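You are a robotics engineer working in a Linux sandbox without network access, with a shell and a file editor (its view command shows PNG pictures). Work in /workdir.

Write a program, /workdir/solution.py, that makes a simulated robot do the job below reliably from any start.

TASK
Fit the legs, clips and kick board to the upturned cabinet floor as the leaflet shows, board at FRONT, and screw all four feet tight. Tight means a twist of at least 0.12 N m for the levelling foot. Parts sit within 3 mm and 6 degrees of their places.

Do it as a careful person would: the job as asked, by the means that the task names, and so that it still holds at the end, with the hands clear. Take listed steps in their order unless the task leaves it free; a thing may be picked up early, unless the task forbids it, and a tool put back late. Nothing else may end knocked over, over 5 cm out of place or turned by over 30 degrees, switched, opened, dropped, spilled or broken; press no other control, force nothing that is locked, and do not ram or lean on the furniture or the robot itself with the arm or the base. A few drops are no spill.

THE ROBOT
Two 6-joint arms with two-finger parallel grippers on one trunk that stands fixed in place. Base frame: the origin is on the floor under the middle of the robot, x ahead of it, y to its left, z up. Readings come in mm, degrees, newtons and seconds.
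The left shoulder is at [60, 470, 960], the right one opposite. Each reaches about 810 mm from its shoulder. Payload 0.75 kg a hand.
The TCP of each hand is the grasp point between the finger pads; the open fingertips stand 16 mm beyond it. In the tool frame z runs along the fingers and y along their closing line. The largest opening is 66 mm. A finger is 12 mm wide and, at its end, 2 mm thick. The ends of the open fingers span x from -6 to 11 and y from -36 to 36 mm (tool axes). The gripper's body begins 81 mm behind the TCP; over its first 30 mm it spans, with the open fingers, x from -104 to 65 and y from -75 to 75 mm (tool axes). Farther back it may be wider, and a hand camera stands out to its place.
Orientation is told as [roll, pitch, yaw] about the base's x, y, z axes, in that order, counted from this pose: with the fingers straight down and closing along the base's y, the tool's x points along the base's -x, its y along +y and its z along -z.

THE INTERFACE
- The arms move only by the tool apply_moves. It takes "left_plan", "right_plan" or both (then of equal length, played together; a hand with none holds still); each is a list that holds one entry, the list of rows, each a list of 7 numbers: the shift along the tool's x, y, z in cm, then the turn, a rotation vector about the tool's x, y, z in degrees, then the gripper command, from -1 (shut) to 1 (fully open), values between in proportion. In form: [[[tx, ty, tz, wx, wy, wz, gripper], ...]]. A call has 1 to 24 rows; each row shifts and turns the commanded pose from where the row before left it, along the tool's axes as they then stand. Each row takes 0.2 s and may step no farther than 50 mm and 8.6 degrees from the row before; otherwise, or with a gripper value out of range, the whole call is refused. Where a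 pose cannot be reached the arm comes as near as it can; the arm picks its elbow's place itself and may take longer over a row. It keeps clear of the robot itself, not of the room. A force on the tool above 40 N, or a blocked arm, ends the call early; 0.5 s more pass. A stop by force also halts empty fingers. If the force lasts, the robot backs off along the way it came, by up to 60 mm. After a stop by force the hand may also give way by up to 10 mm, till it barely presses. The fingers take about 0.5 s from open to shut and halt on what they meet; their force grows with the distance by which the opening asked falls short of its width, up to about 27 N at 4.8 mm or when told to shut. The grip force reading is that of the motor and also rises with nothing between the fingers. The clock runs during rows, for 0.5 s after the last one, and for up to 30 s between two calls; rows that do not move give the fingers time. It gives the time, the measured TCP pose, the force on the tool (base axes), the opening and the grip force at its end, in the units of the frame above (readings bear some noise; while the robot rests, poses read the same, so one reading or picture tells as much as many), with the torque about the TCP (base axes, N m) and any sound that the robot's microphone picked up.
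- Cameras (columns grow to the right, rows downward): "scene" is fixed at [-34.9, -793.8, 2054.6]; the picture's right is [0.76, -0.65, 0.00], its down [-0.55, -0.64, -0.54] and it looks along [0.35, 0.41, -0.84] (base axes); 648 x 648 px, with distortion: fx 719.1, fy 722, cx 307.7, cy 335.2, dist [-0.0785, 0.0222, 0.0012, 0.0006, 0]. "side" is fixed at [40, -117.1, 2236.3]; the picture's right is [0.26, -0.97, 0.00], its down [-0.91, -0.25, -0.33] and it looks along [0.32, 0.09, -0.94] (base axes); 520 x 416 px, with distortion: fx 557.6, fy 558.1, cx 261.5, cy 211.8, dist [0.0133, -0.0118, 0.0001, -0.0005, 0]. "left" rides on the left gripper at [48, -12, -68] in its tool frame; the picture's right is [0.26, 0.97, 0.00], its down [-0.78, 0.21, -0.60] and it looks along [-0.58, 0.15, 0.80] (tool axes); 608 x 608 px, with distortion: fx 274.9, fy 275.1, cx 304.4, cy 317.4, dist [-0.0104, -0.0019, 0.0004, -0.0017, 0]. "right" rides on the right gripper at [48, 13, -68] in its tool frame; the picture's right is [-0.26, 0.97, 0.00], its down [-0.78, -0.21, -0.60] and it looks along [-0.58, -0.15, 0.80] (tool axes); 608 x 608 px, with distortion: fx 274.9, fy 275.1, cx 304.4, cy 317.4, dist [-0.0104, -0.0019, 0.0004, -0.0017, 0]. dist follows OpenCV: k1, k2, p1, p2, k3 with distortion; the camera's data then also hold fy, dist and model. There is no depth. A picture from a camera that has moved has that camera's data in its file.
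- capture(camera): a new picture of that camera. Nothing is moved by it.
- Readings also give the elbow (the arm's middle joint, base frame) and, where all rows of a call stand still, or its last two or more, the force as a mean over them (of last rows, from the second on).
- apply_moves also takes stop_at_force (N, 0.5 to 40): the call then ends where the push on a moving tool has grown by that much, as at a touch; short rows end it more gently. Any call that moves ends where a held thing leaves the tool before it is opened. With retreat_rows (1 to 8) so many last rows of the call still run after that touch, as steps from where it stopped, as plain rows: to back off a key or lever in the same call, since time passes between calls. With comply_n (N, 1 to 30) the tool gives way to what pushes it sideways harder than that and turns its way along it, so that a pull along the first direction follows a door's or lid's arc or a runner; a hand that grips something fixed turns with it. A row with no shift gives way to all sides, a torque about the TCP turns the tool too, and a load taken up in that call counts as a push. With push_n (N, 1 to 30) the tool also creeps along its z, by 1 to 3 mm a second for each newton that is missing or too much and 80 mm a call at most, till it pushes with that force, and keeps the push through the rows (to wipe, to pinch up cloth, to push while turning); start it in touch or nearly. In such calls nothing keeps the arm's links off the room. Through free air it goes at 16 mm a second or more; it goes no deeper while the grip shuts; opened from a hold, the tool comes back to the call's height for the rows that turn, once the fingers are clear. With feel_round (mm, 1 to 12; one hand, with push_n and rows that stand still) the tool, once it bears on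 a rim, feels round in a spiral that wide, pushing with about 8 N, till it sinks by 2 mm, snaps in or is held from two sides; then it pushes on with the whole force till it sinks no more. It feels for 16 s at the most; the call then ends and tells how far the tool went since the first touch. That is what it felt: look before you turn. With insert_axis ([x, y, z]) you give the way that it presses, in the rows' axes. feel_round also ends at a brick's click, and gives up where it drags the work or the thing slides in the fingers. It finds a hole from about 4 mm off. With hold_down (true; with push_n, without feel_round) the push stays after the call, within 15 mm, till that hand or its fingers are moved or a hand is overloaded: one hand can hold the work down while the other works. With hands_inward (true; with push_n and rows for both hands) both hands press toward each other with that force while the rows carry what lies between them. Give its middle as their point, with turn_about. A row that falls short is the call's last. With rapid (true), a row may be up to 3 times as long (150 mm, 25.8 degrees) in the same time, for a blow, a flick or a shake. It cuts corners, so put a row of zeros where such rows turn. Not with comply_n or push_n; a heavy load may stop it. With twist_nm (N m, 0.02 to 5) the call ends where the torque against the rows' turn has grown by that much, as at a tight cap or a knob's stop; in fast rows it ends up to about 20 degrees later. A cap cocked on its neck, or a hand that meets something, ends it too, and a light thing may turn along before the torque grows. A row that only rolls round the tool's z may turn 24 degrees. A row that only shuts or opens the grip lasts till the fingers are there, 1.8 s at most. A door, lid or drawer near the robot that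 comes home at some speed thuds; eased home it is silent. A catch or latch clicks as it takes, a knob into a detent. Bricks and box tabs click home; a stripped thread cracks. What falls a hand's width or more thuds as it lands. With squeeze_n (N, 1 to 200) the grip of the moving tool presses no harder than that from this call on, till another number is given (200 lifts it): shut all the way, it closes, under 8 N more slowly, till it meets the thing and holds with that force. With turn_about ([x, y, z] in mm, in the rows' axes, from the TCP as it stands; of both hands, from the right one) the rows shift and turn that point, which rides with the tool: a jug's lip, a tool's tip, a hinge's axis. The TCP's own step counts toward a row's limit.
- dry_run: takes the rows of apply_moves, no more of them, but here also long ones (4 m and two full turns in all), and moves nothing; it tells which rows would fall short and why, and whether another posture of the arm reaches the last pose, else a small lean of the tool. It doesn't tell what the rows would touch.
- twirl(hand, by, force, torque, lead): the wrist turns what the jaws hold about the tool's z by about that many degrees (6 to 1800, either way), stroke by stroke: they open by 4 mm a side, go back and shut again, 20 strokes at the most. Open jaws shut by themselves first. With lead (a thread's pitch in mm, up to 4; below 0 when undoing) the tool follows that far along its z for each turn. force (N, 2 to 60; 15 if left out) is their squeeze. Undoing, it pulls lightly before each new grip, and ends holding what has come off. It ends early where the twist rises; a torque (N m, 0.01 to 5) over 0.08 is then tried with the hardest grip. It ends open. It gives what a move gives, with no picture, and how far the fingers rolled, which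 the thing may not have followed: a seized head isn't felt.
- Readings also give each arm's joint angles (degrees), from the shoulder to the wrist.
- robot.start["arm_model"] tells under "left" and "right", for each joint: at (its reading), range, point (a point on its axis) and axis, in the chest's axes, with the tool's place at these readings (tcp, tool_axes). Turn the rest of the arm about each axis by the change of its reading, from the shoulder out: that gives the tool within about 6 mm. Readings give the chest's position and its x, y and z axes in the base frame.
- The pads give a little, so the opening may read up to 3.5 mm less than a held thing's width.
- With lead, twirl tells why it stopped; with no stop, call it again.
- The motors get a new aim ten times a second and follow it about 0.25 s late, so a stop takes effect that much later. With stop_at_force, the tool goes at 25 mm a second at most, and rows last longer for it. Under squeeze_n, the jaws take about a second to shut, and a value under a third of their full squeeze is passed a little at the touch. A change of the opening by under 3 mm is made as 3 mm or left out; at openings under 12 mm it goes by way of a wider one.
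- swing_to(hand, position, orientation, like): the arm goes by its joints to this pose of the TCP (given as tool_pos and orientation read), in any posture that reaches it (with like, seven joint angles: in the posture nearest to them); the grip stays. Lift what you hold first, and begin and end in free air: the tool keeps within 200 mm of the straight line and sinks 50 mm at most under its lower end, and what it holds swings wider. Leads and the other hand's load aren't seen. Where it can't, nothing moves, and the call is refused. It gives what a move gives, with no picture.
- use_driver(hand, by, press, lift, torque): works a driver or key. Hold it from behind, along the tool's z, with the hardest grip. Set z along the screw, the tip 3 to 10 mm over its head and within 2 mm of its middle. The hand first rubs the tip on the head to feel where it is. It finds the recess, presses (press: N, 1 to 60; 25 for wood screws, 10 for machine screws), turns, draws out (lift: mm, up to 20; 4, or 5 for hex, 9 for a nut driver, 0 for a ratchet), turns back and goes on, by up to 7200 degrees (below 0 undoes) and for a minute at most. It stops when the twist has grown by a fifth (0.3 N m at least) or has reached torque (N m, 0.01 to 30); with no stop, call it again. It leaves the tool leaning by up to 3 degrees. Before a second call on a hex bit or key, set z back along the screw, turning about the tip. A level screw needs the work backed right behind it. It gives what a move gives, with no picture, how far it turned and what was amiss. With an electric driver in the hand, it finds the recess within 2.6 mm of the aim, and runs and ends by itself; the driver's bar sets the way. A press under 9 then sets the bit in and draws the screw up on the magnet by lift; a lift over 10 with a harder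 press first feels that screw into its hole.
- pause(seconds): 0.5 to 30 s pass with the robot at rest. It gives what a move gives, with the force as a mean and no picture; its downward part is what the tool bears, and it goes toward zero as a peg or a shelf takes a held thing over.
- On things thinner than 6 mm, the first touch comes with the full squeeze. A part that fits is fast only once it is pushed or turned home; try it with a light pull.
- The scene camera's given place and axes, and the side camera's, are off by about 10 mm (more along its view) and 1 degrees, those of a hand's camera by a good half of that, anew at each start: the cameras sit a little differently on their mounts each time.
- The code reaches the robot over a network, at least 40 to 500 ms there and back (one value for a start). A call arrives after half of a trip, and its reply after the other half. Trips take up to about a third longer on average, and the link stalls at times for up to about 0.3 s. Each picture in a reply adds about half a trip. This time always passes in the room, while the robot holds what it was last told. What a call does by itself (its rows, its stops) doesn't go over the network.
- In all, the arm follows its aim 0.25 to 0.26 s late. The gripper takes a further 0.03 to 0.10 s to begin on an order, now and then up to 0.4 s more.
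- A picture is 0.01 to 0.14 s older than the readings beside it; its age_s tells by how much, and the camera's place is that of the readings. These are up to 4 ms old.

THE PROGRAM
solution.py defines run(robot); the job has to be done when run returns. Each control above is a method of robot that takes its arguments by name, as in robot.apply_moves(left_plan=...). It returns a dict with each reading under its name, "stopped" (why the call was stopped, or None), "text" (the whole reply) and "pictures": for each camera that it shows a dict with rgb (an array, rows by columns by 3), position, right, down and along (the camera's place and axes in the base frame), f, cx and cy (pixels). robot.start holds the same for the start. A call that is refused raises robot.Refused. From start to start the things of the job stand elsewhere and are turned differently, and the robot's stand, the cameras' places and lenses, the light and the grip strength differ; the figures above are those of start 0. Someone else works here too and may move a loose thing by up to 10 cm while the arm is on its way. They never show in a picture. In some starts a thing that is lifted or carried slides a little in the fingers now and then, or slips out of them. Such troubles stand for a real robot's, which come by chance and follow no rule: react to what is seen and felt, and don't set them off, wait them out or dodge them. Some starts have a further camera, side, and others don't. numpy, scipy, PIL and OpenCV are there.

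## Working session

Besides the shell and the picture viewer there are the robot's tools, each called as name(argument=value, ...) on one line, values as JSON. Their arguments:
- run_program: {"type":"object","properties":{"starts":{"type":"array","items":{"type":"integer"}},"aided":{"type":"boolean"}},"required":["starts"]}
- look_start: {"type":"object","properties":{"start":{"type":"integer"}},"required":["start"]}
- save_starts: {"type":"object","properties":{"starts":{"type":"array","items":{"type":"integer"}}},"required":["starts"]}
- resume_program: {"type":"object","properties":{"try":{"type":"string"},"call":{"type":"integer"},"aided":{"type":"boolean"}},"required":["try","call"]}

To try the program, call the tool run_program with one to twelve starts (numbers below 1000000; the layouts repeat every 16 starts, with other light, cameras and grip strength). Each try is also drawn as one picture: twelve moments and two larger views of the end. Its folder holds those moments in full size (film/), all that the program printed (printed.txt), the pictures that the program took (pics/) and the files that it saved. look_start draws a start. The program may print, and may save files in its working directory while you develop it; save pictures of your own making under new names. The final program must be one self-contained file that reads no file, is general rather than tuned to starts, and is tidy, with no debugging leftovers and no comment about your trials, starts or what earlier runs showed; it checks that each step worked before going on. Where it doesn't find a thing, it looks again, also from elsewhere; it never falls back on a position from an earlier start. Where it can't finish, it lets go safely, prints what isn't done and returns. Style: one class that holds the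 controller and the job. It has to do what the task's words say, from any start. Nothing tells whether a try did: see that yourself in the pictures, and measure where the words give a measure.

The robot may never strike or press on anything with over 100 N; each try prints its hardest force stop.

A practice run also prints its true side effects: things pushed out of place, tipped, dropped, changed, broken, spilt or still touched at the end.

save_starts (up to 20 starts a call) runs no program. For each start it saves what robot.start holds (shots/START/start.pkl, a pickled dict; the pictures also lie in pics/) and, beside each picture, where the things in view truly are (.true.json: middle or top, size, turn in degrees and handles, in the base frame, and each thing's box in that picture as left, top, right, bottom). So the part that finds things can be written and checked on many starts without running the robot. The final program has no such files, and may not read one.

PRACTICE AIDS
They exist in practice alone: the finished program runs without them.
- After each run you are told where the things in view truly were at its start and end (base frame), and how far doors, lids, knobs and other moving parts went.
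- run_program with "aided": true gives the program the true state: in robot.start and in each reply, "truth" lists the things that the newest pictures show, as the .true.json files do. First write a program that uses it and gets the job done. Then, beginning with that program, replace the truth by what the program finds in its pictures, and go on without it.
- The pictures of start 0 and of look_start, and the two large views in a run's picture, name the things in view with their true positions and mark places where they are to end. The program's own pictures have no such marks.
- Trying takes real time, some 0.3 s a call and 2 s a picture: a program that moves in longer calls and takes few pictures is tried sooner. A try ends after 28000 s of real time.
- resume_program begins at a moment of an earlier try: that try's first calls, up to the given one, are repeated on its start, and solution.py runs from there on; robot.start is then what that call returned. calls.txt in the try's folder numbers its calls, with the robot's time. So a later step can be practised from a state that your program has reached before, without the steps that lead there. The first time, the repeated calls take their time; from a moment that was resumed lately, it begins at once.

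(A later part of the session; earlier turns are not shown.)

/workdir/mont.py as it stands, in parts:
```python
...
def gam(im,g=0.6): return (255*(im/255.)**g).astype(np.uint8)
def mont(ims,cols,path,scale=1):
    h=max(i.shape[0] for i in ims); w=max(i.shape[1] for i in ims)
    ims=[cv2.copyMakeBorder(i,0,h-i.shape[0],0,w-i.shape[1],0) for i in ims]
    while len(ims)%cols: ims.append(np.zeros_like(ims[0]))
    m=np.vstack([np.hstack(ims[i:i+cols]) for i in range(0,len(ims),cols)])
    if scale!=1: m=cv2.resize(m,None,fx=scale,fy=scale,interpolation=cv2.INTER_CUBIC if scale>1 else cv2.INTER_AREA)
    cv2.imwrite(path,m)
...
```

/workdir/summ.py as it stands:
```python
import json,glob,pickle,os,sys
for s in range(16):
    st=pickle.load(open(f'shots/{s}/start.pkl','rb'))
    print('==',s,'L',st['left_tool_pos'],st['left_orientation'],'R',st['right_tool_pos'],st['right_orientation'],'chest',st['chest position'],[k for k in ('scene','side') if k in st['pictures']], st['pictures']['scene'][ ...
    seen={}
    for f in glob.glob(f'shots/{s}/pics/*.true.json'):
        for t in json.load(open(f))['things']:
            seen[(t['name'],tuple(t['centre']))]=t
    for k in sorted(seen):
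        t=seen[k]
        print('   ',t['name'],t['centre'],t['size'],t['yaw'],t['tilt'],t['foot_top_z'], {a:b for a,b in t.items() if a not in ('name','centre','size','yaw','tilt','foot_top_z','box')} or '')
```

```bash
cd /workdir && cat src/10_geometry.py src/20_shapes.py
```

```text
"""Fits legs, clips, kick board and levelling feet to an upturned cabinet floor.

The hand cameras match outlines of the parts to their pictures. One Kalman filter holds the
poses of all parts together with the errors of both arms, so every move is aimed by what was
last seen. Lengths are in mm and angles in degrees; a pose is a 4 x 4 matrix.
"""
from types import SimpleNamespace as Record

import cv2
import numpy as np
from scipy.spatial.transform import Rotation


# ---------------------------------------------------------------- poses

def pose(position=(0, 0, 0), axes=None):
    T = np.eye(4)
    T[:3, 3] = position
    if axes is not None:
        T[:3, :3] = axes
    return T


def inv(T):
    return pose(-T[:3, :3].T @ T[:3, 3], T[:3, :3].T)


def apply(T, points):
    return np.asarray(points, float) @ T[:3, :3].T + T[:3, 3]


def twist(v):
    """The pose for a shift and a rotation vector."""
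    return pose(v[:3], Rotation.from_rotvec(v[3:], degrees=True).as_matrix())


def untwist(T):
    return np.r_[T[:3, 3], Rotation.from_matrix(T[:3, :3]).as_rotvec(degrees=True)]


def unit(v):
    return v / (np.linalg.norm(v, axis=-1, keepdims=True) + 1e-12)


def rot_y(angle):
    c, s = np.cos(np.radians(angle)), np.sin(np.radians(angle))
    return np.array([[c, 0, s], [0, 1, 0], [-s, 0, c]])


def rot_z(angle):
    c, s = np.cos(np.radians(angle)), np.sin(np.radians(angle))
    return np.array([[c, -s, 0], [s, c, 0], [0, 0, 1]])


def upright(position, yaw=0.0):
    return pose(position, rot_z(yaw))


def raised(T, height):
    return pose((0, 0, height)) @ T


def yaw_of(T):
    return np.degrees(np.arctan2(T[1, 0] - T[0, 1], T[0, 0] + T[1, 1]))


def lean_of(T):
    return np.degrees(np.arccos(np.clip(T[2, 2], -1, 1)))


def wrapped(angle, period=360.0):
    return (angle + period / 2) % period - period / 2


def between(A, B, share):
    step = untwist(inv(A) @ B)
    return A @ twist(step * share)


FINGERS_DOWN = np.diag([-1.0, 1.0, -1.0])


def hand_pose(position, heading, tilt):
    """Fingers that point down, tilted forward toward the heading, and close on a level line."""
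    return pose(position, rot_z(heading) @ rot_y(-tilt) @ FINGERS_DOWN)


# ---------------------------------------------------------------- arm kinematics
# Joints: base, shoulder, elbow, forearm roll, wrist pitch, wrist roll.

UPPER_ARM, ELBOW_OFFSET, FOREARM, HAND = 305.85, 11.227, 300.0, 199.7
REACH = 592.0
JOINT_LOW = np.array([-120, -60, 0, -150, 8, -168])
JOINT_HIGH = np.array([120, 66, 165, 150, 120, 168])


def links(shoulder, q):
    """The tool's pose, and a point and the axis of each joint."""
    upper = rot_z(q[0]) @ rot_y(q[1])
    fore = upper @ rot_y(q[2])
    rolled = fore @ rot_z(q[3])
    tool = rolled @ rot_y(q[4]) @ rot_z(q[5])
    elbow = shoulder + UPPER_ARM * (upper @ rot_y(ELBOW_OFFSET))[:, 2]
    wrist = elbow + FOREARM * fore[:, 2]
    points = np.array([shoulder, shoulder, elbow, wrist, wrist, wrist])
    axes = np.array([(0, 0, 1), upper[:, 1], upper[:, 1], fore[:, 2], rolled[:, 1], tool[:, 2]])
    return pose(wrist + HAND * tool[:, 2], tool), points, axes


def forward(shoulder, q):
    return links(shoulder, q)[0]


def stretch(shoulder, T):
    return np.linalg.norm(T[:3, 3] - HAND * T[:3, 2] - shoulder)


def inverse(shoulder, T, limit=605.0):
    """Joint angles for a tool pose; beyond the limit the wrist is drawn toward the shoulder."""
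    wrist = T[:3, 3] - HAND * T[:3, 2] - shoulder
    span = min(np.linalg.norm(wrist), limit)
    bend = np.arccos((span ** 2 - UPPER_ARM ** 2 - FOREARM ** 2) / (2 * UPPER_ARM * FOREARM))
    lean = (np.arctan2(np.hypot(wrist[0], wrist[1]), wrist[2])
            - np.arctan2(FOREARM * np.sin(bend), UPPER_ARM + FOREARM * np.cos(bend)))
    q = np.degrees([np.arctan2(wrist[1], wrist[0]), lean, bend]) + (0, -ELBOW_OFFSET, ELBOW_OFFSET)
    M = (rot_z(q[0]) @ rot_y(q[1] + q[2])).T @ T[:3, :3]
    return np.r_[q, np.degrees([np.arctan2(M[1, 2], M[0, 2]), np.arccos(np.clip(M[2, 2], -1, 1)),
                                np.arctan2(M[2, 1], -M[2, 0])])]


def levers(shoulder, q, behind=0.0):
    """Torque on each joint (N m) of 1 N that pulls down at a point behind the TCP."""
    T, points, axes = links(shoulder, q)
    at = T[:3, 3] - behind * T[:3, 2]
    return (np.cross(at - points, (0, 0, -1)) * axes).sum(1) / 1000


# ---------------------------------------------------------------- shapes of the parts

COLOURS = dict(black=(40, 40, 42), rim=(90, 90, 92), panel=(170, 135, 90), table=(130, 155, 130),
               oak=(130, 80, 35), grey=(105, 105, 110), red=(170, 50, 45), steel=(130, 130, 130),
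               blue=(50, 90, 170), other=(140, 140, 130))
MATERIALS = list(COLOURS)


def contrast(a, b):
    """Weights of red, green and blue that answer to a step from material a to material b."""
    step = np.log(COLOURS[b]) - np.log(COLOURS[a])
    light, hue = step.mean(), step - step.mean()
    if 'black' in (a, b):
        return np.zeros(3) if a == b or 'rim' in (a, b) else np.sign(light) / 4 + 2 * hue
    return np.zeros(3) if np.linalg.norm(hue) < 0.12 else 1.5 * unit(hue) + 0.1 * light


CONTRAST = np.array([[contrast(a, b) for b in MATERIALS] for a in MATERIALS])


def box(material, x0, x1, y0, y1, z0, z1):
    return Record(form='box', material=MATERIALS.index(material),
                  low=np.array([x0, y0, z0], float), high=np.array([x1, y1, z1], float))


def cylinder(material, x, y, radius, z0, z1, bore=0.0):
    return Record(form='cylinder', material=MATERIALS.index(material),
                  centre=np.array([x, y], float), radius=radius, z0=z0, z1=z1, bore=bore)


def decal(material, corners, z):
    return Record(form='decal', material=MATERIALS.index(material),
                  corners=np.array(corners, float), z=z)


# The panel's x points away from FRONT and its y to the left; z counts from the table.
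TABLE_Z = 750.0
PANEL_TOP, SOCKET_FLOOR, SOCKET_TOP, CLIP_SEAT = 18.0, 22.0, 38.0, 42.0
SOCKETS = {('front', 'left'): (-58.0, 105.0), ('front', 'right'): (-58.0, -105.0),
           ('rear', 'left'): (88.0, 105.0), ('rear', 'right'): (88.0, -105.0)}
LEG_HEIGHT, FOOT_HEIGHT, BOARD_HEIGHT, REST_HEIGHT = 86.0, 36.0, 92.0, 8.0
EYE, PIN = 36.0, 10.0

SHAPES = {
    'table': [box('table', -2000, 2000, -2000, 2000, -40, 0)],
    'panel': [box('panel', -130, 130, -145, 145, 0, PANEL_TOP),
              decal('blue', [(-100, 0), (-78.3, -19.7), (-78.3, 19.7)], PANEL_TOP + 0.1)]
    + [solid for x, y in SOCKETS.values() for solid in (
        cylinder('black', x, y, 30.6, PANEL_TOP, SOCKET_FLOOR),
        box('black', x - 17, x + 17, y - 17, y + 17, SOCKET_FLOOR, SOCKET_TOP - 0.1),
        decal('rim', [(x - 17, y - 17), (x + 17, y - 17), (x + 17, y + 17), (x - 17, y + 17)],
              SOCKET_TOP))],
    'leg': [box('black', -11.8, 11.8, -11.8, 11.8, 0, 16), cylinder('black', 0, 0, 21.8, 16, 20),
            cylinder('black', 0, 0, 15.7, 20, 60), cylinder('black', 0, 0, 12.5, 60, LEG_HEIGHT)],
    'clip': [cylinder('red', 0, 0, 20, 0, 14, 16.8), cylinder('red', -EYE, 0, 7.4, 0, 14, 3.5),
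             box('red', -29.5, -18, -5.9, 5.9, 0, 14)],
    'foot': [cylinder('grey', 0, 0, 18.3, 0, 28), cylinder('grey', 0, 0, 25.7, 28, 34.5),
             cylinder('grey', 0, 0, 24.3, 34.5, FOOT_HEIGHT)],
    'board': [box('oak', -15.3, 0, -145, 145, 0, BOARD_HEIGHT)]
    + [solid for y in (-105, 105) for solid in (
        box('steel', 0, 1.5, y - 11.3, y + 11.3, 45.6, 64.5),
        box('steel', 0, 13.9, y - 8, y + 8, 38.2, 46.5),
        cylinder('steel', PIN, y, 2.9, 28, 38.2))],
    'rest': [box('panel', -39.5, 24.5, -75, 75, 0, REST_HEIGHT)]
    + [box('panel', x, x + 9, y - 13, y + 13, REST_HEIGHT, 26)
       for x in (-25.5, 1.5) for y in (-48, 48)],
}


def hit(solid, origin, rays):
    """How far along each ray it meets the solid."""
    with np.errstate(divide='ignore', invalid='ignore'):
        if solid.form == 'decal':
            t = (solid.z - origin[2]) / rays[:, 2]
            p = origin[:2] + t[:, None] * rays[:, :2]
            inside = t > 0
            for a, b in zip(solid.corners, np.roll(solid.corners, -1, 0)):
                inside &= (b[0] - a[0]) * (p[:, 1] - a[1]) > (b[1] - a[1]) * (p[:, 0] - a[0])
            return np.where(inside, t, np.inf)
        if solid.form == 'box':
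            a, b = (solid.low - origin) / rays, (solid.high - origin) / rays
            enter, leave = np.minimum(a, b).max(1), np.maximum(a, b).min(1)
        else:
            offset = origin[:2] - solid.centre
            square, middle = (rays[:, :2] ** 2).sum(1), -rays[:, :2] @ offset

            def crossings(radius):
                half = np.sqrt(middle ** 2 - square * (offset @ offset - radius ** 2))
                return (middle - half) / square, (middle + half) / square

            a, b = (solid.z0 - origin[2]) / rays[:, 2], (solid.z1 - origin[2]) / rays[:, 2]
            near, far = crossings(solid.radius)
            enter, leave = np.maximum(near, np.minimum(a, b)), np.minimum(far, np.maximum(a, b))
            if solid.bore:
                near, far = crossings(solid.bore)
                enter = np.where((near < enter) & (enter < far), far, enter)
        return np.where((enter < leave) & (enter > 0), enter, np.inf)


def edges(solid, eye):
    """Points along the solid's edges and outline as seen from the eye, with their directions."""
    lines, points, directions = [], [], []
    if solid.form == 'box':
        for k in range(3):
            for first in (solid.low, solid.high):
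                for second in (solid.low, solid.high):
                    a = solid.low.copy()
                    a[(k + 1) % 3], a[(k + 2) % 3] = first[(k + 1) % 3], second[(k + 2) % 3]
                    lines.append((a, a + np.eye(3)[k] * (solid.high - solid.low)))
    elif solid.form == 'decal':
        corners = np.c_[solid.corners, np.full(len(solid.corners), solid.z)]
        lines = list(zip(corners, np.roll(corners, -1, 0)))
    else:
        for radius in filter(None, (solid.radius, solid.bore)):
            a = np.linspace(0, 2 * np.pi, int(10 + 2 * radius), endpoint=False)
            for z in (solid.z0, solid.z1):
                points.append(np.c_[solid.centre + radius * np.c_[np.cos(a), np.sin(a)], z + 0 * a])
                directions.append(np.c_[-np.sin(a), np.cos(a), 0 * a])
        to_eye = eye[:2] - solid.centre
        half = np.arccos(min(1.0, solid.radius / (np.linalg.norm(to_eye) + 1e-9)))
        for a in np.arctan2(to_eye[1], to_eye[0]) + np.array([half, -half]):
            x, y = solid.centre + solid.radius * np.array([np.cos(a), np.sin(a)])
            lines.append((np.array([x, y, solid.z0]), np.array([x, y, solid.z1])))
    for a, b in lines:
        length = np.linalg.norm(b - a)
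        n = int(np.clip(length / 2, 1, 24 + length / 12))
        points.append(a + (b - a) * ((np.arange(n) + 0.5) / n)[:, None])
        directions.append(np.tile((b - a) / length, (n, 1)))
    return np.vstack(points), np.vstack(directions)


def distance(solid, points):
    """Signed distance of points from a box or a cylinder."""
    if solid.form == 'box':
        out = np.maximum(solid.low - points, points - solid.high)
    else:
        out = np.c_[np.linalg.norm(points[:, :2] - solid.centre, axis=1) - solid.radius,
                    np.maximum(solid.z0 - points[:, 2], points[:, 2] - solid.z1)]
    return np.linalg.norm(np.maximum(out, 0), axis=1) + np.minimum(out.max(1), 0)


HULLS = {kind: np.vstack([edges(s, np.array([999.0, 0, 0]))[0][::5] for s in shape])
         for kind, shape in SHAPES.items()}

# A finger seen from its tip: the corners there, and how its far inner edge and its near outer
# edge run back toward the palm (for the finger at +y, less half the opening).
TIP_FAR, TIP_NEAR = np.array([-0.5, 0, 16]), np.array([9.2, 2.1, 16])
EDGE_FAR, EDGE_NEAR = np.array([-0.359, 0.098, -1]), np.array([0.203, 0.426, -1])
FULL_OPENING = 66.0


def finger_edges(opening):
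    """Points on the outline of both fingers, their directions and the way into the finger."""
    runs = ((TIP_FAR, EDGE_FAR, 45, 30, (3, 1, -2)), (TIP_NEAR, EDGE_NEAR, 28, 30, (-3, 0, -1)),
            (TIP_FAR, np.array([1.0, 0, 0]), 8.2, 8, (0, 0.3, -3)))
    rows = [np.array([start + (0, opening / 2, 0) + t * way, unit(way), inward]) * (1, side, 1)
            for side in (1, -1) for start, way, length, n, inward in runs
            for t in np.linspace(1.5, length, n)]
    return np.transpose(rows, (1, 0, 2))


def finger_points(opening):
    back = np.array([0, 6, 12, 20, 30, 42, 55, 70, 85])
    far, near = np.maximum(-0.5 - 0.36 * back, -24), np.minimum(9.2 + 0.2 * back, 24)
    inner, outer = opening / 2 + 0 * back, opening / 2 + np.minimum(2.5 + 0.5 * back, 40)
    return np.vstack([np.c_[x, side * y, 16 - back] for side in (1, -1)
                      for x in (far, (far + near) / 2, near) for y in (inner, outer)])


def body_points(camera):
    """Points on the gripper's body, on the camera that stands out from it and on the wrist."""
    def block(xs, ys, zs):
        return np.array(np.meshgrid(xs, ys, zs), float).reshape(3, -1).T
    return np.vstack([block((-32, 0, 32), np.linspace(-75, 75, 11), (-81, -96, -111)),
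                      block((-104, -80, -56), (-25, 0, 25), (-81, -105, -130)),
                      block((-40, 0, 40), (-40, -14, 14, 40), (-135, -160, -185, -210, -235)),
                      apply(camera, block((-12, 0, 12), (-12, 0, 12), (0, -12, -24)))])
```

```bash
cd /workdir && cat src/30_pictures.py; cat dev/base.py; cat mont.py
```

```text
# ---------------------------------------------------------------- pictures

def read_picture(picture):
    u, _, vt = np.linalg.svd(np.array([picture['right'], picture['down'], picture['along']]).T)
    rgb = np.asarray(picture['rgb'], np.float32)
    return Record(image=cv2.GaussianBlur(rgb, (0, 0), 0.7), slopes={},
                  focal=np.array([picture['f'], picture.get('fy', picture['f'])]),
                  centre=np.array([picture['cx'], picture['cy']]),
                  dist=np.array(picture.get('dist', np.zeros(5)), float),
                  told=pose(picture['position'], u @ vt), hidden=np.zeros(rgb.shape[:2], np.uint8))


def project(view, points):
    """Pixels of points that are given in the camera's frame."""
    depth = np.maximum(points[..., 2], 1e-3)
    x, y = np.clip(points[..., 0] / depth, -3, 3), np.clip(points[..., 1] / depth, -3, 3)
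    k1, k2, p1, p2, k3 = view.dist
    r = np.minimum(x * x + y * y, 3)
    gain = 1 + r * (k1 + r * (k2 + r * k3))
    return np.stack([x * gain + 2 * p1 * x * y + p2 * (r + 2 * x * x),
                     y * gain + 2 * p2 * x * y + p1 * (r + 2 * y * y)], -1) * view.focal + view.centre


def rays_of(view, pixels):
    rays = np.concatenate([(pixels - view.centre) / view.focal, np.ones_like(pixels[..., :1])], -1)
    for _ in range(3):
        rays[..., :2] += (pixels - project(view, rays)) / view.focal
    return rays


def sample(image, pixels):
    flat = pixels.reshape(-1, 2).astype(np.float32)
    grid = np.resize(flat, (len(flat) // 1024 + 1, 1024, 2))
    out = cv2.remap(image, grid, None, cv2.INTER_LINEAR, borderMode=cv2.BORDER_REPLICATE)
    return out.reshape(-1, *image.shape[2:])[:len(flat)].reshape(pixels.shape[:-1] + image.shape[2:])


def in_sight(view, pixels, margin=3):
    rows, columns = view.hidden.shape
    u, v = np.round(pixels[..., 0]).astype(int), np.round(pixels[..., 1]).astype(int)
    return ((u >= margin) & (u < columns - margin) & (v >= margin) & (v < rows - margin)
            & (view.hidden[np.clip(v, 0, rows - 1), np.clip(u, 0, columns - 1)] == 0))


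def hide_fingers(view, mount, opening):
    for side in (1, -1):
        far, near, far_back, near_back = project(view, apply(inv(mount), (np.array(
            [TIP_FAR, TIP_NEAR, TIP_FAR + 30 * EDGE_FAR, TIP_NEAR + 30 * EDGE_NEAR + (1.5, 1, 0)])
            + (0, opening / 2, 0)) * (1, side, 1)))
        wedge = [far, near, near + 2000 * unit(near_back - near), far + 2000 * unit(far_back - far)]
        cv2.fillPoly(view.hidden, [np.round(wedge).astype(np.int32)], 1)
    view.hidden = cv2.dilate(view.hidden, np.ones((9, 9), np.uint8))


def cast(scene, rays):
    """Depth, material and index of what each ray meets; a scene lists (kind, pose in camera)."""
    depth = np.full(len(rays), np.inf)
    material, index = np.full(len(rays), MATERIALS.index('other')), np.full(len(rays), -1)
    for i, (kind, T) in enumerate(scene):
        origin, turned = inv(T)[:3, 3], rays @ T[:3, :3]
        for solid in SHAPES[kind]:
            t = hit(solid, origin, turned)
            nearer = t < depth
            depth[nearer], material[nearer], index[nearer] = t[nearer], solid.material, i
    return depth, material, index


def normals_of(view, T, points, directions):
    pixels = project(view, apply(T, points))
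    along = unit(project(view, apply(T, points + 0.1 * directions)) - pixels)
    return pixels, np.c_[-along[:, 1], along[:, 0]]


def contour(view, scene, i):
    """The visible edges of the scene's i-th thing at which one material meets another."""
    kind, T = scene[i]
    parts = [edges(solid, inv(T)[:3, 3]) for solid in SHAPES[kind]]
    points, directions = (np.vstack(column) for column in zip(*parts))
    own = np.concatenate([np.full(len(p), s.material) for (p, _), s in zip(parts, SHAPES[kind])])
    pixels, normals = normals_of(view, T, points, directions)
    depth = apply(T, points)[:, 2]
    keep = (depth > 15) & in_sight(view, pixels)
    points, pixels, normals, depth, own = (a[keep] for a in (points, pixels, normals, depth, own))
    beside = np.vstack([pixels + step * normals for step in (-0.05, 0.05, -1.5, 1.5)])
    reach, material, index = (a.reshape(4, -1) for a in cast(scene, rays_of(view, beside)))
    mine = (index[:2] == i) & (material[:2] == own) & (np.abs(reach[:2] - depth) < 3)
    weights = CONTRAST[material[0], material[1]]
    keep = (mine.any(0) & (reach[:2].min(0) > depth - 3) & (material[:2] == material[2:]).all(0)
            & weights.any(1))
    return Record(points=points[keep], normals=normals[keep], weights=weights[keep])


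def seek(view, pixels, normals, weights, reach):
    """Offset of the best fitting edge along each normal, and its strength (0 where none is)."""
    steps = np.arange(-reach - 1, reach + 1.01, 0.5)
    line = pixels[:, None] + steps[:, None] * normals[:, None]
    along = (normals[:, ::-1] * (1, -1))[:, None]
    colour = sum(sample(view.image, line + k * along) for k in (-1.2, 0, 1.2)) / 3
    level = (colour[:, 3:] + colour[:, :-3]) / 4 + colour.mean(1, keepdims=True) / 2 + 10
    slope = np.einsum('nsk,nk->ns', (colour[:, 3:] - colour[:, :-3]) / level, weights)
    slope *= in_sight(view, (line[:, 3:] + line[:, :-3]) / 2, 1)
    steps = (steps[3:] + steps[:-3]) / 2
    k = 1 + np.argmax((slope * np.exp(-0.5 * (steps / (1.2 * reach)) ** 2))[:, 1:-1], 1)
    before, peak, after = (slope[np.arange(len(k)), k + j] for j in (-1, 0, 1))
    shift = np.clip(0.5 * (before - after) / np.minimum(before - 2 * peak + after, -1e-6), -0.5, 0.5)
    return steps[k] + 0.5 * shift, np.where((peak >= before) & (peak >= after) & (peak > 0.03), peak, 0)


def edge_support(view, points, normals, weights, blur):
    """For each of many placings of a contour's points: how well the picture's edges match it."""
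    if blur not in view.slopes:
        smooth = np.log(cv2.GaussianBlur(view.image, (0, 0), blur) + 10)
        view.slopes[blur] = [cv2.Sobel(smooth, cv2.CV_32F, *d) * (blur / 8) for d in ((1, 0), (0, 1))]
    pixels = project(view, points)
    gx, gy = ((sample(g, pixels) * weights).sum(-1) for g in view.slopes[blur])
    across = gx * normals[:, 0] + gy * normals[:, 1]
    match = across * np.abs(across) / (gx * gx + gy * gy + 0.035 ** 2)
    return (match * in_sight(view, pixels)).mean(-1)


def thinned(outline, count):
    pick = np.linspace(0, len(outline.points) - 1, min(count, len(outline.points))).astype(int)
    return outline.points[pick], outline.normals[pick], outline.weights[pick]


def align(view, T, outline, spread, blurs=(4, 4, 3, 3, 2, 2, 1.5, 1.5)):
    """Random search for the twist after pose T, of about that covariance, that fits the picture."""
    points, normals, weights = thinned(outline, 160)
    rng = np.random.default_rng(0)
    mean = best = np.zeros(6)
    for blur in blurs:
        tries = np.vstack([best, rng.multivariate_normal(mean, spread, 400, check_valid='ignore')])
        turns = Rotation.from_rotvec(tries[:, 3:], degrees=True).as_matrix()
        moved = apply(T, points @ turns.transpose(0, 2, 1) + tries[:, None, :3])
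        elite = tries[np.argsort(-edge_support(view, moved, normals, weights, blur))[:20]]
        best, mean, spread = elite[0], elite.mean(0), 0.2 * spread + 0.8 * np.cov(elite.T)
    return best


def edge_rows(view, T, outline, reach):
    """Misses (pixels) of a contour at pose T, their weights, and their change with each point."""
    points = apply(T, outline.points)
    pixels = project(view, points)
    offset, strength = seek(view, pixels, outline.normals, outline.weights, reach)
    slope = np.stack([((project(view, points + 0.01 * e) - pixels) * outline.normals).sum(1) / 0.01
                      for e in np.eye(3)], 1)
    weight = np.minimum(strength / 0.15, 1) / (1 + (offset / (0.3 * reach)) ** 2)
    return Record(miss=-offset, weight=weight, points=points, slope=slope,
                  share=np.mean((strength > 0.05) & (np.abs(offset) < 1.2)))


def twist_rows(rows, frame):
    """Change of the misses with a twist of a frame (its pose in the camera) that carries them."""
    slope = rows.slope @ frame[:3, :3]
    return np.c_[slope, np.radians(np.cross(apply(inv(frame), rows.points), slope))]


def calibrate_mount(views, told_mount):
    """The hand camera's true pose on the tool, from its views of the fingers, and how well it fits."""
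    def colourfulness(view):
        smooth = cv2.GaussianBlur(view.image, (0, 0), 2)
        corners = np.r_[smooth[-170:-110, :25], smooth[-170:-110, -25:]].reshape(-1, 3)
        balanced = smooth / unit(np.median(corners, 0) + 1)
        return balanced.std(2) / (balanced.mean(2) + 50)

    shifts = np.mgrid[-14:14.1:1.0, -14:14.1:1.0, -26:26.1:2.0].reshape(3, -1).T
    score = np.zeros(len(shifts))
    outlines = {}
    for opening in {round(view.opening) for view in views}:
        points, directions, inward = finger_edges(opening)
        pixels, normals = normals_of(views[0], inv(told_mount), points, directions)
        into = project(views[0], apply(inv(told_mount), points + 0.1 * inward)) - pixels
        normals *= -np.sign((into * normals).sum(1))[:, None]
        outlines[opening] = Record(points=points, normals=normals, weights=np.full(points.shape, 1 / 3))
        colour = np.mean([np.minimum(colourfulness(v), 0.06) for v in views
                          if round(v.opening) == opening], 0).astype(np.float32)
        pixels = project(views[0], apply(inv(told_mount), points[::3]) - shifts[:, None])
        score += sum(np.sign(k) * sample(colour, pixels + k * normals[::3]).mean(1) for k in (-7, -3, 3, 7))
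    error = np.r_[shifts[np.argmax(score)], 0, 0, 0]
    prior = 1 / np.array([5, 5, 10, 0.3, 0.3, 0.3]) ** 2
    for reach in (5, 4, 3, 3, 2, 2):
        found = [edge_rows(v, inv(told_mount @ twist(error)), outlines[round(v.opening)], reach)
                 for v in views]
        J = -np.vstack([twist_rows(rows, np.eye(4)) for rows in found])
        weight = np.concatenate([rows.weight for rows in found]) / len(views)
        miss = np.concatenate([rows.miss for rows in found])
        error -= np.linalg.solve(J.T @ (J * weight[:, None]) + np.diag(prior),
                                 J.T @ (weight * miss) + prior * error)
    return told_mount @ twist(error), np.mean([rows.share for rows in found])


class X:
    def __init__(s,robot):
        s.r=robot; s.last=robot.start; s.g={'left':1.,'right':1.}; s.log=[]; s.cmd={h:s.pose(h) for h in ('left','right')}
    def pose(s,h): return np.array(s.last[h+'_tool_pos']),Rof(s.last[h+'_orientation'])
    def note(s,r,tag=''):
        if 'left_tool_pos' in r: s.last=r
        s.log.append(dict(tag=tag,pics=r['pictures'],truth=r.get('truth'),read={k:v for k,v in s.last.items() if k not in('pictures','truth')},cmd=dict(s.cmd)))
        for k in r:
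            if 'reach' in k: print('!!',k,r[k])
        if r['stopped']: print('!! stopped',r['stopped'])
        return r
    def show(s,h,tag=''):
        r=s.last
        print(tag,'t',r['time'],r[h+'_tool_pos'],r[h+'_orientation'],'F',r[h+'_force'],'T',r[h+'_ft_torque'],'w',r[h+'_width'],r[h+'_grasp_force'])
    def path(s,h,poses,tag='',hold=0,**k):
        p0,Ra=s.cmd[h]; rows=[]; cs=[]
        for p,R in poses:
            rows.append([float(x) for x in [*(Ra.T@(p-p0)/10),*Rot.from_matrix(Ra.T@R).as_rotvec(degrees=True),s.g[h]]]); p0,Ra=p,R; cs.append((p,R))
        rows+=[[0,0,0,0,0,0,s.g[h]]]*hold; cs+=[(p0,Ra)]*hold
        for i in range(0,len(rows),24):
            s.cmd[h]=cs[min(i+23,len(rows)-1)]
            r=s.note(s.r.apply_moves(**{h+'_plan':[rows[i:i+24]]},**k),tag)
        return r
    def goq(s,h,q1,tag='',hold=1,step=35):
        q0=ik(h,*s.cmd[h])
        for n in range(1,200):
            P=[fk(h,q0+(q1-q0)*i/n) for i in range(n+1)]
            if all(np.linalg.norm(a[0]-b[0])<step and Rot.from_matrix(a[1].T@b[1]).magnitude()<np.radians(8) for a,b in zip(P,P[1:])): break
        return s.path(h,P[1:],tag,hold)
    def go(s,h,p,az,tilt,tag=''):
        q=ik(h,np.array(p,float),tool(az,tilt))
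        if q is None: print('no reach',p,az,tilt); return
        s.goq(h,q,tag)
    def cap(s,c,tag=''): return s.note(s.r.capture(camera=c),tag)
    def grip(s,h,g,**k):
        s.g[h]=g; return s.path(h,[],hold=4,**k)
    def save(s): pickle.dump(s.log,open('log.pkl','wb'))
    def swing(s,h,p,R,tag=''):
        s.cmd[h]=(np.array(p,float),R)
        r=s.note(s.r.swing_to(hand=h,position=[float(v) for v in p],orientation=[float(v) for v in Oof(R)]),tag); return r
import cv2,numpy as np,sys
def gam(im,g=0.6): return (255*(im/255.)**g).astype(np.uint8)
def mont(ims,cols,path,scale=1):
    h=max(i.shape[0] for i in ims); w=max(i.shape[1] for i in ims)
    ims=[cv2.copyMakeBorder(i,0,h-i.shape[0],0,w-i.shape[1],0) for i in ims]
    while len(ims)%cols: ims.append(np.zeros_like(ims[0]))
    m=np.vstack([np.hstack(ims[i:i+cols]) for i in range(0,len(ims),cols)])
    if scale!=1: m=cv2.resize(m,None,fx=scale,fy=scale,interpolation=cv2.INTER_CUBIC if scale>1 else cv2.INTER_AREA)
    cv2.imwrite(path,m)
def plot(x,y,c=None,title='',W=260,H=220,line=False):
    x=np.asarray(x,float);y=np.asarray(y,float)
    im=np.full((H,W,3),255,np.uint8); x0,x1,y0,y1=np.nanmin(x),np.nanmax(x),np.nanmin(y),np.nanmax(y)
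    X=lambda v:int(40+(v-x0)/(x1-x0+1e-9)*(W-50)); Y=lambda v:int(H-20-(v-y0)/(y1-y0+1e-9)*(H-42))
    if x0<0<x1: cv2.line(im,(X(0),20),(X(0),H-20),(200,200,200))
    if y0<0<y1: cv2.line(im,(40,Y(0)),(W-10,Y(0)),(200,200,200))
    cols=[(200,0,0),(0,0,220),(0,150,0),(0,150,200),(150,0,150),(0,0,0)]
    for i in range(len(x)):
        if np.isfinite(x[i]+y[i]):
            cv2.circle(im,(X(x[i]),Y(y[i])),2,cols[int(c[i])%6 if c is not None else 0],-1)
            if line and i: cv2.line(im,(X(x[i-1]),Y(y[i-1])),(X(x[i]),Y(y[i])),(150,150,150))
    T=lambda s,p:cv2.putText(im,s,p,0,0.38,(0,0,0),1,cv2.LINE_AA)
    T(title,(40,12));T(f'{x0:.3g}',(35,H-5));T(f'{x1:.3g}',(W-40,H-5));T(f'{y0:.3g}',(0,H-20));T(f'{y1:.3g}',(0,28))
    return im
if __name__=='__main__':
    d=sys.argv[1]; cols=int(sys.argv[2]); sc=float(sys.argv[3])
    import glob
    ims=[]
    for n in sys.argv[4:]:
        f=glob.glob(f'{d}/pics/{n}*.png')[0]
        im=gam(cv2.imread(f)); cv2.putText(im,n,(5,20),0,0.6,(0,255,255),2); ims.append(im)
    mont(ims,cols,'v/a.png',sc)
```

```bash
cd /workdir && python3 summ.py | head -80; ls start0/pics shots/0 shots/0/pics; cat dev/kin.py; cat shots/0/pics/*scene.true.json | head -80
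```

```text
== 0 L [281.6, 70.5, 1088.8] [0.7, 0.4, 0.0] R [303.3, -739.7, 1023.0] [1.6, 1.5, 0.0] chest [0.0, -0.1, 960.2] ['scene', 'side'] [ -34.9 -793.8 2054.6] (648, 648, 3)
    board rest [501.0, 201.0, 763.0] [150.0, 64.0, 26.0] 165.0 0 [750.0, 776.0] 
    cabinet floor panel [559.0, -24.0, 769.0] [290.0, 260.0, 38.0] -92.0 0 [750.0, 788.0] 
    cabinet leg [375.0, -182.0, 793.0] [44.0, 43.0, 86.0] -89.0 0 [750.0, 836.0] 
    cabinet leg [414.0, -253.0, 793.0] [44.0, 43.0, 86.0] -71.0 0 [750.0, 836.0] 
    cabinet leg [500.0, -291.0, 793.0] [44.0, 43.0, 86.0] -103.0 0 [750.0, 836.0] 
    cabinet leg [506.0, -218.0, 793.0] [44.0, 43.0, 86.0] -86.0 0 [750.0, 836.0] 
    kick board clip [498.0, 341.0, 757.0] [40.0, 63.0, 14.0] -118.0 0 [750.0, 764.0] 
    kick board clip [617.0, 315.0, 757.0] [40.0, 63.0, 14.0] -62.0 0 [750.0, 764.0] 
    levelling foot [588.0, -225.0, 768.0] [52.0, 51.0, 36.0] -110.0 0 [750.0, 786.0] 
    levelling foot [593.0, -304.0, 768.0] [52.0, 51.0, 36.0] -95.0 0 [750.0, 786.0] 
    levelling foot [694.0, -227.0, 768.0] [52.0, 51.0, 36.0] -84.0 0 [750.0, 786.0] 
    levelling foot [702.0, -318.0, 768.0] [52.0, 51.0, 36.0] -82.0 0 [750.0, 786.0] 
    oak kick board [499.0, 194.0, 804.0] [290.0, 30.0, 92.0] 165.0 0 [758.0, 850.0] 
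== 1 L [327.9, 133.1, 1008.7] [0.6, 0.5, -0.1] R [343.6, -698.9, 1056.0] [1.4, 1.7, 0.0] chest [0.2, -0.1, 960.0] ['scene', 'side'] [ 203.2  415.9 1785.8] (648, 648, 3)
    board rest [520.0, 289.0, 763.0] [150.0, 64.0, 26.0] -179.0 0 [750.0, 776.0] 
    cabinet floor panel [577.0, 83.0, 769.0] [290.0, 260.0, 38.0] -91.0 0 [750.0, 788.0] 
    cabinet leg [376.0, -183.0, 793.0] [44.0, 43.0, 86.0] -107.0 0 [750.0, 836.0] 
    cabinet leg [384.0, -78.0, 793.0] [44.0, 43.0, 86.0] -64.0 0 [750.0, 836.0] 
    cabinet leg [478.0, -217.0, 793.0] [44.0, 43.0, 86.0] -98.0 0 [750.0, 836.0] 
    cabinet leg [491.0, -125.0, 793.0] [44.0, 43.0, 86.0] -78.0 0 [750.0, 836.0] 
    kick board clip [427.0, 428.0, 757.0] [40.0, 63.0, 14.0] -63.0 0 [750.0, 764.0] 
    kick board clip [619.0, 372.0, 757.0] [40.0, 63.0, 14.0] -78.0 0 [750.0, 764.0] 
    levelling foot [575.0, -215.0, 768.0] [52.0, 51.0, 36.0] -91.0 0 [750.0, 786.0] 
    levelling foot [590.0, -122.0, 768.0] [52.0, 51.0, 36.0] -86.0 0 [750.0, 786.0] 
    levelling foot [674.0, -110.0, 768.0] [52.0, 51.0, 36.0] -85.0 0 [750.0, 786.0] 
    levelling foot [685.0, -197.0, 768.0] [52.0, 51.0, 36.0] -91.0 0 [750.0, 786.0] 
    oak kick board [520.0, 282.0, 804.0] [290.0, 30.0, 92.0] -179.0 0 [758.0, 850.0] 
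== 2 L [277.8, 83.4, 1065.3] [0.6, 0.4, 0.0] R [350.4, -228.4, 1040.3] [-0.4, 0.5, 0.0] chest [0.1, -0.0, 960.0] ['scene', 'side'] [ 193.6  563.7 1537.2] (648, 648, 3)
    board rest [526.0, 227.0, 763.0] [150.0, 64.0, 26.0] 180.0 0 [750.0, 776.0] 
    cabinet floor panel [537.0, -7.0, 769.0] [290.0, 260.0, 38.0] -95.0 0 [750.0, 788.0] 
    cabinet leg [406.0, -221.0, 793.0] [44.0, 43.0, 86.0] -78.0 0 [750.0, 836.0] 
    cabinet leg [425.0, -313.0, 793.0] [44.0, 43.0, 86.0] -106.0 0 [750.0, 836.0] 
    cabinet leg [488.0, -209.0, 793.0] [44.0, 43.0, 86.0] -80.0 0 [750.0, 836.0] 
    cabinet leg [497.0, -289.0, 793.0] [44.0, 43.0, 86.0] -104.0 0 [750.0, 836.0] 
    kick board clip [484.0, 350.0, 757.0] [40.0, 63.0, 14.0] -115.0 0 [750.0, 764.0] 
    kick board clip [585.0, 308.0, 757.0] [40.0, 63.0, 14.0] -94.0 0 [750.0, 764.0] 
    levelling foot [566.0, -221.0, 768.0] [52.0, 51.0, 36.0] -87.0 0 [750.0, 786.0] 
    levelling foot [587.0, -298.0, 768.0] [52.0, 51.0, 36.0] -98.0 0 [750.0, 786.0] 
    levelling foot [642.0, -215.0, 768.0] [52.0, 51.0, 36.0] -65.0 0 [750.0, 786.0] 
    levelling foot [671.0, -296.0, 768.0] [52.0, 51.0, 36.0] -85.0 0 [750.0, 786.0] 
    oak kick board [526.0, 220.0, 804.0] [290.0, 30.0, 92.0] 180.0 0 [758.0, 850.0] 
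== 3 L [371.0, 192.4, 998.3] [0.4, 0.5, -0.1] R [331.5, -713.6, 1066.9] [1.4, 1.5, -0.1] chest [0.2, -0.0, 960.0] ['scene', 'side'] [  62.9  286.7 1787.7] (648, 648, 3)
    bearing ring [430.0, 475.0, 754.0] [50.0, 50.0, 8.0] -90.0 0 [750.0, 758.0] 
    bearing ring [430.0, 560.0, 754.0] [50.0, 50.0, 8.0] -90.0 0 [750.0, 758.0] 
    board rest [493.0, 260.0, 763.0] [150.0, 64.0, 26.0] -173.0 0 [750.0, 776.0] 
    cabinet floor panel [567.0, 49.0, 769.0] [290.0, 260.0, 38.0] -88.0 0 [750.0, 788.0] 
    cabinet leg [380.0, -237.0, 793.0] [44.0, 43.0, 86.0] -83.0 0 [750.0, 836.0] 
    cabinet leg [386.0, -143.0, 793.0] [44.0, 43.0, 86.0] -56.0 0 [750.0, 836.0] 
    cabinet leg [465.0, -162.0, 793.0] [44.0, 43.0, 86.0] -108.0 0 [750.0, 836.0] 
    cabinet leg [476.0, -266.0, 793.0] [44.0, 43.0, 86.0] -87.0 0 [750.0, 836.0] 
    cartridge nut [520.0, 475.0, 759.0] [47.0, 47.0, 18.0] -90.0 0 [750.0, 768.0] 
    kick board clip [472.0, 397.0, 757.0] [40.0, 63.0, 14.0] -65.0 0 [750.0, 764.0] 
    kick board clip [603.0, 374.0, 757.0] [40.0, 63.0, 14.0] -91.0 0 [750.0, 764.0] 
    levelling foot [560.0, -162.0, 768.0] [52.0, 51.0, 36.0] -75.0 0 [750.0, 786.0] 
    levelling foot [565.0, -266.0, 768.0] [52.0, 51.0, 36.0] -81.0 0 [750.0, 786.0] 
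    levelling foot [656.0, -176.0, 768.0] [52.0, 51.0, 36.0] -92.0 0 [750.0, 786.0] 
    levelling foot [700.0, -262.0, 768.0] [52.0, 51.0, 36.0] -77.0 0 [750.0, 786.0] 
    oak kick board [494.0, 253.0, 804.0] [290.0, 30.0, 92.0] -173.0 0 [758.0, 850.0] 
== 4 L [334.5, 117.0, 1028.4] [0.6, 0.4, 0.0] R [314.2, -163.5, 1051.9] [-0.3, 0.3, 0.1] chest [0.2, -0.1, 960.1] ['scene', 'side'] [ -38.1  797.  2210.8] (648, 648, 3)
    bearing ring [430.0, 425.0, 754.0] [50.0, 50.0, 8.0] -90.0 0 [750.0, 758.0] 
    board rest [530.0, 205.0, 763.0] [150.0, 64.0, 26.0] 179.0 0 [750.0, 776.0] 
    cabinet floor panel [524.0, -3.0, 769.0] [290.0, 260.0, 38.0] -89.0 0 [750.0, 788.0] 
    cabinet leg [416.0, -301.0, 793.0] [44.0, 43.0, 86.0] -87.0 0 [750.0, 836.0] 
    cabinet leg [420.0, -215.0, 793.0] [44.0, 43.0, 86.0] -92.0 0 [750.0, 836.0] 
    cabinet leg [505.0, -294.0, 793.0] [44.0, 43.0, 86.0] -88.0 0 [750.0, 836.0] 
    cabinet leg [511.0, -216.0, 793.0] [44.0, 43.0, 86.0] -95.0 0 [750.0, 836.0] 
    cartridge nut [520.0, 425.0, 759.0] [47.0, 47.0, 18.0] -90.0 0 [750.0, 768.0] 
    kick board clip [409.0, 321.0, 757.0] [40.0, 63.0, 14.0] -89.0 0 [750.0, 764.0] 
    kick board clip [612.0, 326.0, 757.0] [40.0, 63.0, 14.0] -95.0 0 [750.0, 764.0] 
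    levelling foot [580.0, -309.0, 768.0] [52.0, 51.0, 36.0] -82.0 0 [750.0, 786.0] 
    levelling foot [581.0, -219.0, 768.0] [52.0, 51.0, 36.0] -82.0 0 [750.0, 786.0] 
    levelling foot [690.0, -294.0, 768.0] [52.0, 51.0, 36.0] -113.0 0 [750.0, 786.0] 
    levelling foot [747.0, -203.0, 768.0] [52.0, 51.0, 36.0] -81.0 0 [750.0, 786.0] 
    oak kick board [529.0, 199.0, 804.0] [290.0, 30.0, 92.0] 179.0 0 [758.0, 850.0] 
== 5 L [274.1, 94.8, 1068.6] [0.6, 0.3, 0.0] R [327.7, -713.6, 989.7] [1.4, 1.5, 0.0] chest [-0.0, 0.3, 959.9] ['scene', 'side'] [ 244.2  717.4 1444.4] (648, 648, 3)
    cabinet floor panel [540.0, 33.0, 769.0] [290.0, 260.0, 38.0] -85.0 0 [750.0, 788.0] 
    cabinet leg [384.0, -166.0, 793.0] [44.0, 43.0, 86.0] -113.0 0 [750.0, 836.0] 
    cabinet leg [396.0, -256.0, 793.0] [44.0, 43.0, 86.0] -75.0 0 [750.0, 836.0] 
    cabinet leg [467.0, -170.0, 793.0] [44.0, 43.0, 86.0] -87.0 0 [750.0, 836.0] 
shots/0:
pics
start.pkl

shots/0/pics:
000_left.json
000_left.png
000_left.true.json
000_right.json
000_right.png
000_right.true.json
000_scene.json
000_scene.png
000_scene.true.json
000_side.json
000_side.png
000_side.true.json

start0/pics:
000_left.json
000_left.png
000_right.json
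000_right.png
000_scene.json
000_scene.png
000_side.json
000_side.png
import numpy as np, cv2, pickle, time
from scipy.spatial.transform import Rotation as Rot
R0=np.diag([-1.,1,-1])
def Rof(o): return Rot.from_euler('xyz',o,degrees=True).as_matrix()@R0
def Oof(R): return Rot.from_matrix(R@R0).as_euler('xyz',degrees=True)
def rx(a): a=np.radians(a);c,s=np.cos(a),np.sin(a); return np.array([[1,0,0],[0,c,-s],[0,s,c]])
def ry(a): a=np.radians(a);c,s=np.cos(a),np.sin(a); return np.array([[c,0,s],[0,1,0],[-s,0,c]])
def rz(a): a=np.radians(a);c,s=np.cos(a),np.sin(a); return np.array([[c,-s,0],[s,c,0],[0,0,1]])
def tool(az,tilt): return rz(az)@ry(-tilt)@R0
UP,OFF,FORE,HAND=305.85,11.227,300.,199.7
SH={'left':np.array([60.,470,960]),'right':np.array([60.,-470,960])}
# q = azimuth, shoulder, elbow, forearm roll, wrist pitch, wrist roll (right handed about own z / y)
def fk(h,q):
    A=rz(q[0])@ry(q[1]); e=SH[h]+A@ry(OFF)@[0,0,UP]; B=A@ry(q[2]); w=e+B@[0,0,FORE]
    R=B@rz(q[3])@ry(q[4])@rz(q[5])
    return w+HAND*R[:,2],R
def jac(h,q):
    A=rz(q[0])@ry(q[1]); e=SH[h]+A@ry(OFF)@[0,0,UP]; B=A@ry(q[2]); w=e+B@[0,0,FORE]
    C=B@rz(q[3]); R=C@ry(q[4])@rz(q[5]); p=w+HAND*R[:,2]
    ax=[np.array([0,0,1.]),A[:,1],A[:,1],B[:,2],C[:,1],R[:,2]]; pt=[SH[h],SH[h],e,w,w,w]
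    return np.array([np.r_[np.cross(a,p-o),a] for a,o in zip(ax,pt)]).T
def ik(h,p,R):
    w=p-HAND*R[:,2]-SH[h]; d=np.linalg.norm(w)
    c=(d*d-UP*UP-FORE*FORE)/(2*UP*FORE)
    if c>0.9985: return None
    b=np.arccos(c); a=np.degrees(np.arctan2(np.hypot(w[0],w[1]),w[2])-np.arctan2(FORE*np.sin(b),UP+FORE*np.cos(b)))
    q=[np.degrees(np.arctan2(w[1],w[0])),a-OFF,np.degrees(b)+OFF]
    M=(rz(q[0])@ry(q[1]+q[2])).T@R
    return np.r_[q,np.degrees([np.arctan2(M[1,2],M[0,2]),np.arccos(np.clip(M[2,2],-1,1)),np.arctan2(M[2,1],-M[2,0])])]
def qread(h,r):
    q=np.array(r[h+'_joint angles'])[[0,1,3,4,5,6]]
    return q*[-1,1,1,-1,1,-1] if h=='left' else q
{"time_s": 0.0, "things": [{"name": "cabinet floor panel", "centre": [559.0, -24.0, 769.0], "size": [290.0, 260.0, 38.0], "yaw": -92.0, "tilt": 0, "foot_top_z": [750.0, 788.0], "box": [207, 229, 377, 371]}, {"name": "cabinet leg", "centre": [375.0, -182.0, 793.0], "size": [44.0, 43.0, 86.0], "yaw": -89.0, "tilt": 0, "foot_top_z": [750.0, 836.0], "box": [260, 364, 282, 398]}, {"name": "cabinet leg", "centre": [414.0, -253.0, 793.0], "size": [44.0, 43.0, 86.0], "yaw": -71.0, "tilt": 0, "foot_top_z": [750.0, 836.0], "box": [297, 377, 318, 410]}, {"name": "cabinet leg", "centre": [506.0, -218.0, 793.0], "size": [44.0, 43.0, 86.0], "yaw": -86.0, "tilt": 0, "foot_top_z": [750.0, 836.0], "box": [320, 340, 341, 373]}, {"name": "cabinet leg", "centre": [500.0, -291.0, 793.0], "size": [44.0, 43.0, 86.0], "yaw": -103.0, "tilt": 0, "foot_top_z": [750.0, 836.0], "box": [341, 365, 362, 398]}, {"name": "kick board clip", "centre": [498.0, 341.0, 757.0], "size": [40.0, 63.0, 14.0], "yaw": -118.0, "tilt": 0, "foot_top_z": [750.0, 764.0], "box": [164, 210, 191, 226]}, {"name": "kick board clip", "centre": [617.0, 315.0, 757.0], "size": [40.0, 63.0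, 14.0], "yaw": -62.0, "tilt": 0, "foot_top_z": [750.0, 764.0], "box": [214, 190, 233, 212]}, {"name": "oak kick board", "centre": [499.0, 194.0, 804.0], "size": [290.0, 30.0, 92.0], "yaw": 165.0, "tilt": 0, "foot_top_z": [758.0, 850.0], "box": [147, 203, 269, 274]}, {"name": "levelling foot", "centre": [588.0, -225.0, 768.0], "size": [52.0, 51.0, 36.0], "yaw": -110.0, "tilt": 0, "foot_top_z": [750.0, 786.0], "box": [349, 329, 374, 355]}, {"name": "levelling foot", "centre": [593.0, -304.0, 768.0], "size": [52.0, 51.0, 36.0], "yaw": -95.0, "tilt": 0, "foot_top_z": [750.0, 786.0], "box": [376, 352, 402, 378]}, {"name": "levelling foot", "centre": [694.0, -227.0, 768.0], "size": [52.0, 51.0, 36.0], "yaw": -84.0, "tilt": 0, "foot_top_z": [750.0, 786.0], "box": [386, 303, 410, 329]}, {"name": "levelling foot", "centre": [702.0, -318.0, 768.0], "size": [52.0, 51.0, 36.0], "yaw": -82.0, "tilt": 0, "foot_top_z": [750.0, 786.0], "box": [418, 327, 443, 354]}, {"name": "board rest", "centre": [501.0, 201.0, 763.0], "size": [150.0, 64.0, 26.0], "yaw": 165.0, "tilt": 0, "foot_top_z": [750.0, 776.0], "box": [183, 239, 246, 273]}]}Traceback (most recent call last):
  File "/workdir/summ.py", line 11, in <module>
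    print('   ',t['name'],t['centre'],t['size'],t['yaw'],t['tilt'],t['foot_top_z'], {a:b for a,b in t.items() if a not in ('name','centre','size','yaw','tilt','foot_top_z','box')} or '')
    ~~~~~^^^^^^^^^^^^^^^^^^^^^^^^^^^^^^^^^^^^^^^^^^^^^^^^^^^^^^^^^^^^^^^^^^^^^^^^^^^^^^^^^^^^^^^^^^^^^^^^^^^^^^^^^^^^^^^^^^^^^^^^^^^^^^^^^^^^^^^^^^^^^^^^^^^^^^^^^^^^^^^^^^^^^^^^^^^^^^^^^
BrokenPipeError: [Errno 32] Broken pipe
```

View /workdir/start0/pics/000_scene.png

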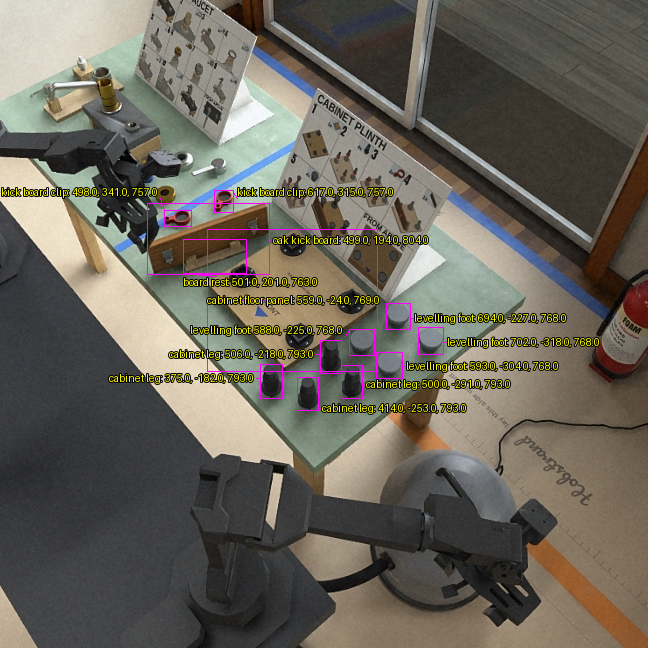

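View /workdir/start0/pics/000_left.png

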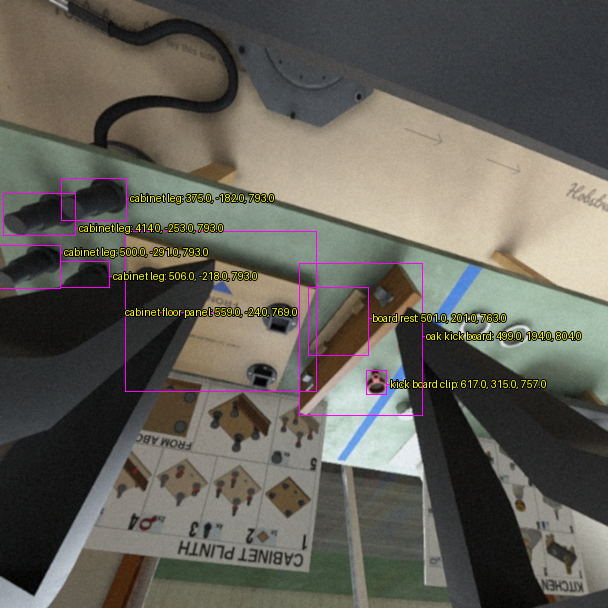

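```bash
cd /workdir && ls runs/004_start0/pics | head -100 | grep png | tr '\n' ' '; python3 - <<'E'
import pickle,cv2,numpy as np
from mont import *
G=pickle.load(open('geo.pkl','rb'))
ims=[]
for i in [0,3,6,9,12,15,18,21,23,26,29,32]:
    p=list(G[i]['pics'].values())[0]
    im=gam(np.ascontiguousarray(p['rgb'][...,::-1]),0.75); cv2.putText(im,f"{i} {G[i]['tag']}",(5,20),0,0.6,(0,255,255),2); ims.append(im)
mont(ims,4,'v/a.png',0.8)
E
```

```text
000_left.png 000_right.png 000_scene.png 000_side.png 002_left.png 004_left.png 007_left.png 010_left.png 013_left.png 015_left.png 017_left.png 020_left.png 022_left.png 025_left.png 027_left.png 029_left.png 032_left.png 034_left.png 036_left.png 039_left.png 041_left.png 043_left.png 046_left.png 048_left.png 050_left.png 053_left.png 055_left.png 058_right.png 060_right.png 062_right.png 066_right.png 068_right.png 071_right.png 073_right.png 075_right.png 078_right.png 080_right.png 082_right.png 085_right.png 087_right.png 089_right.png 092_right.png 
```

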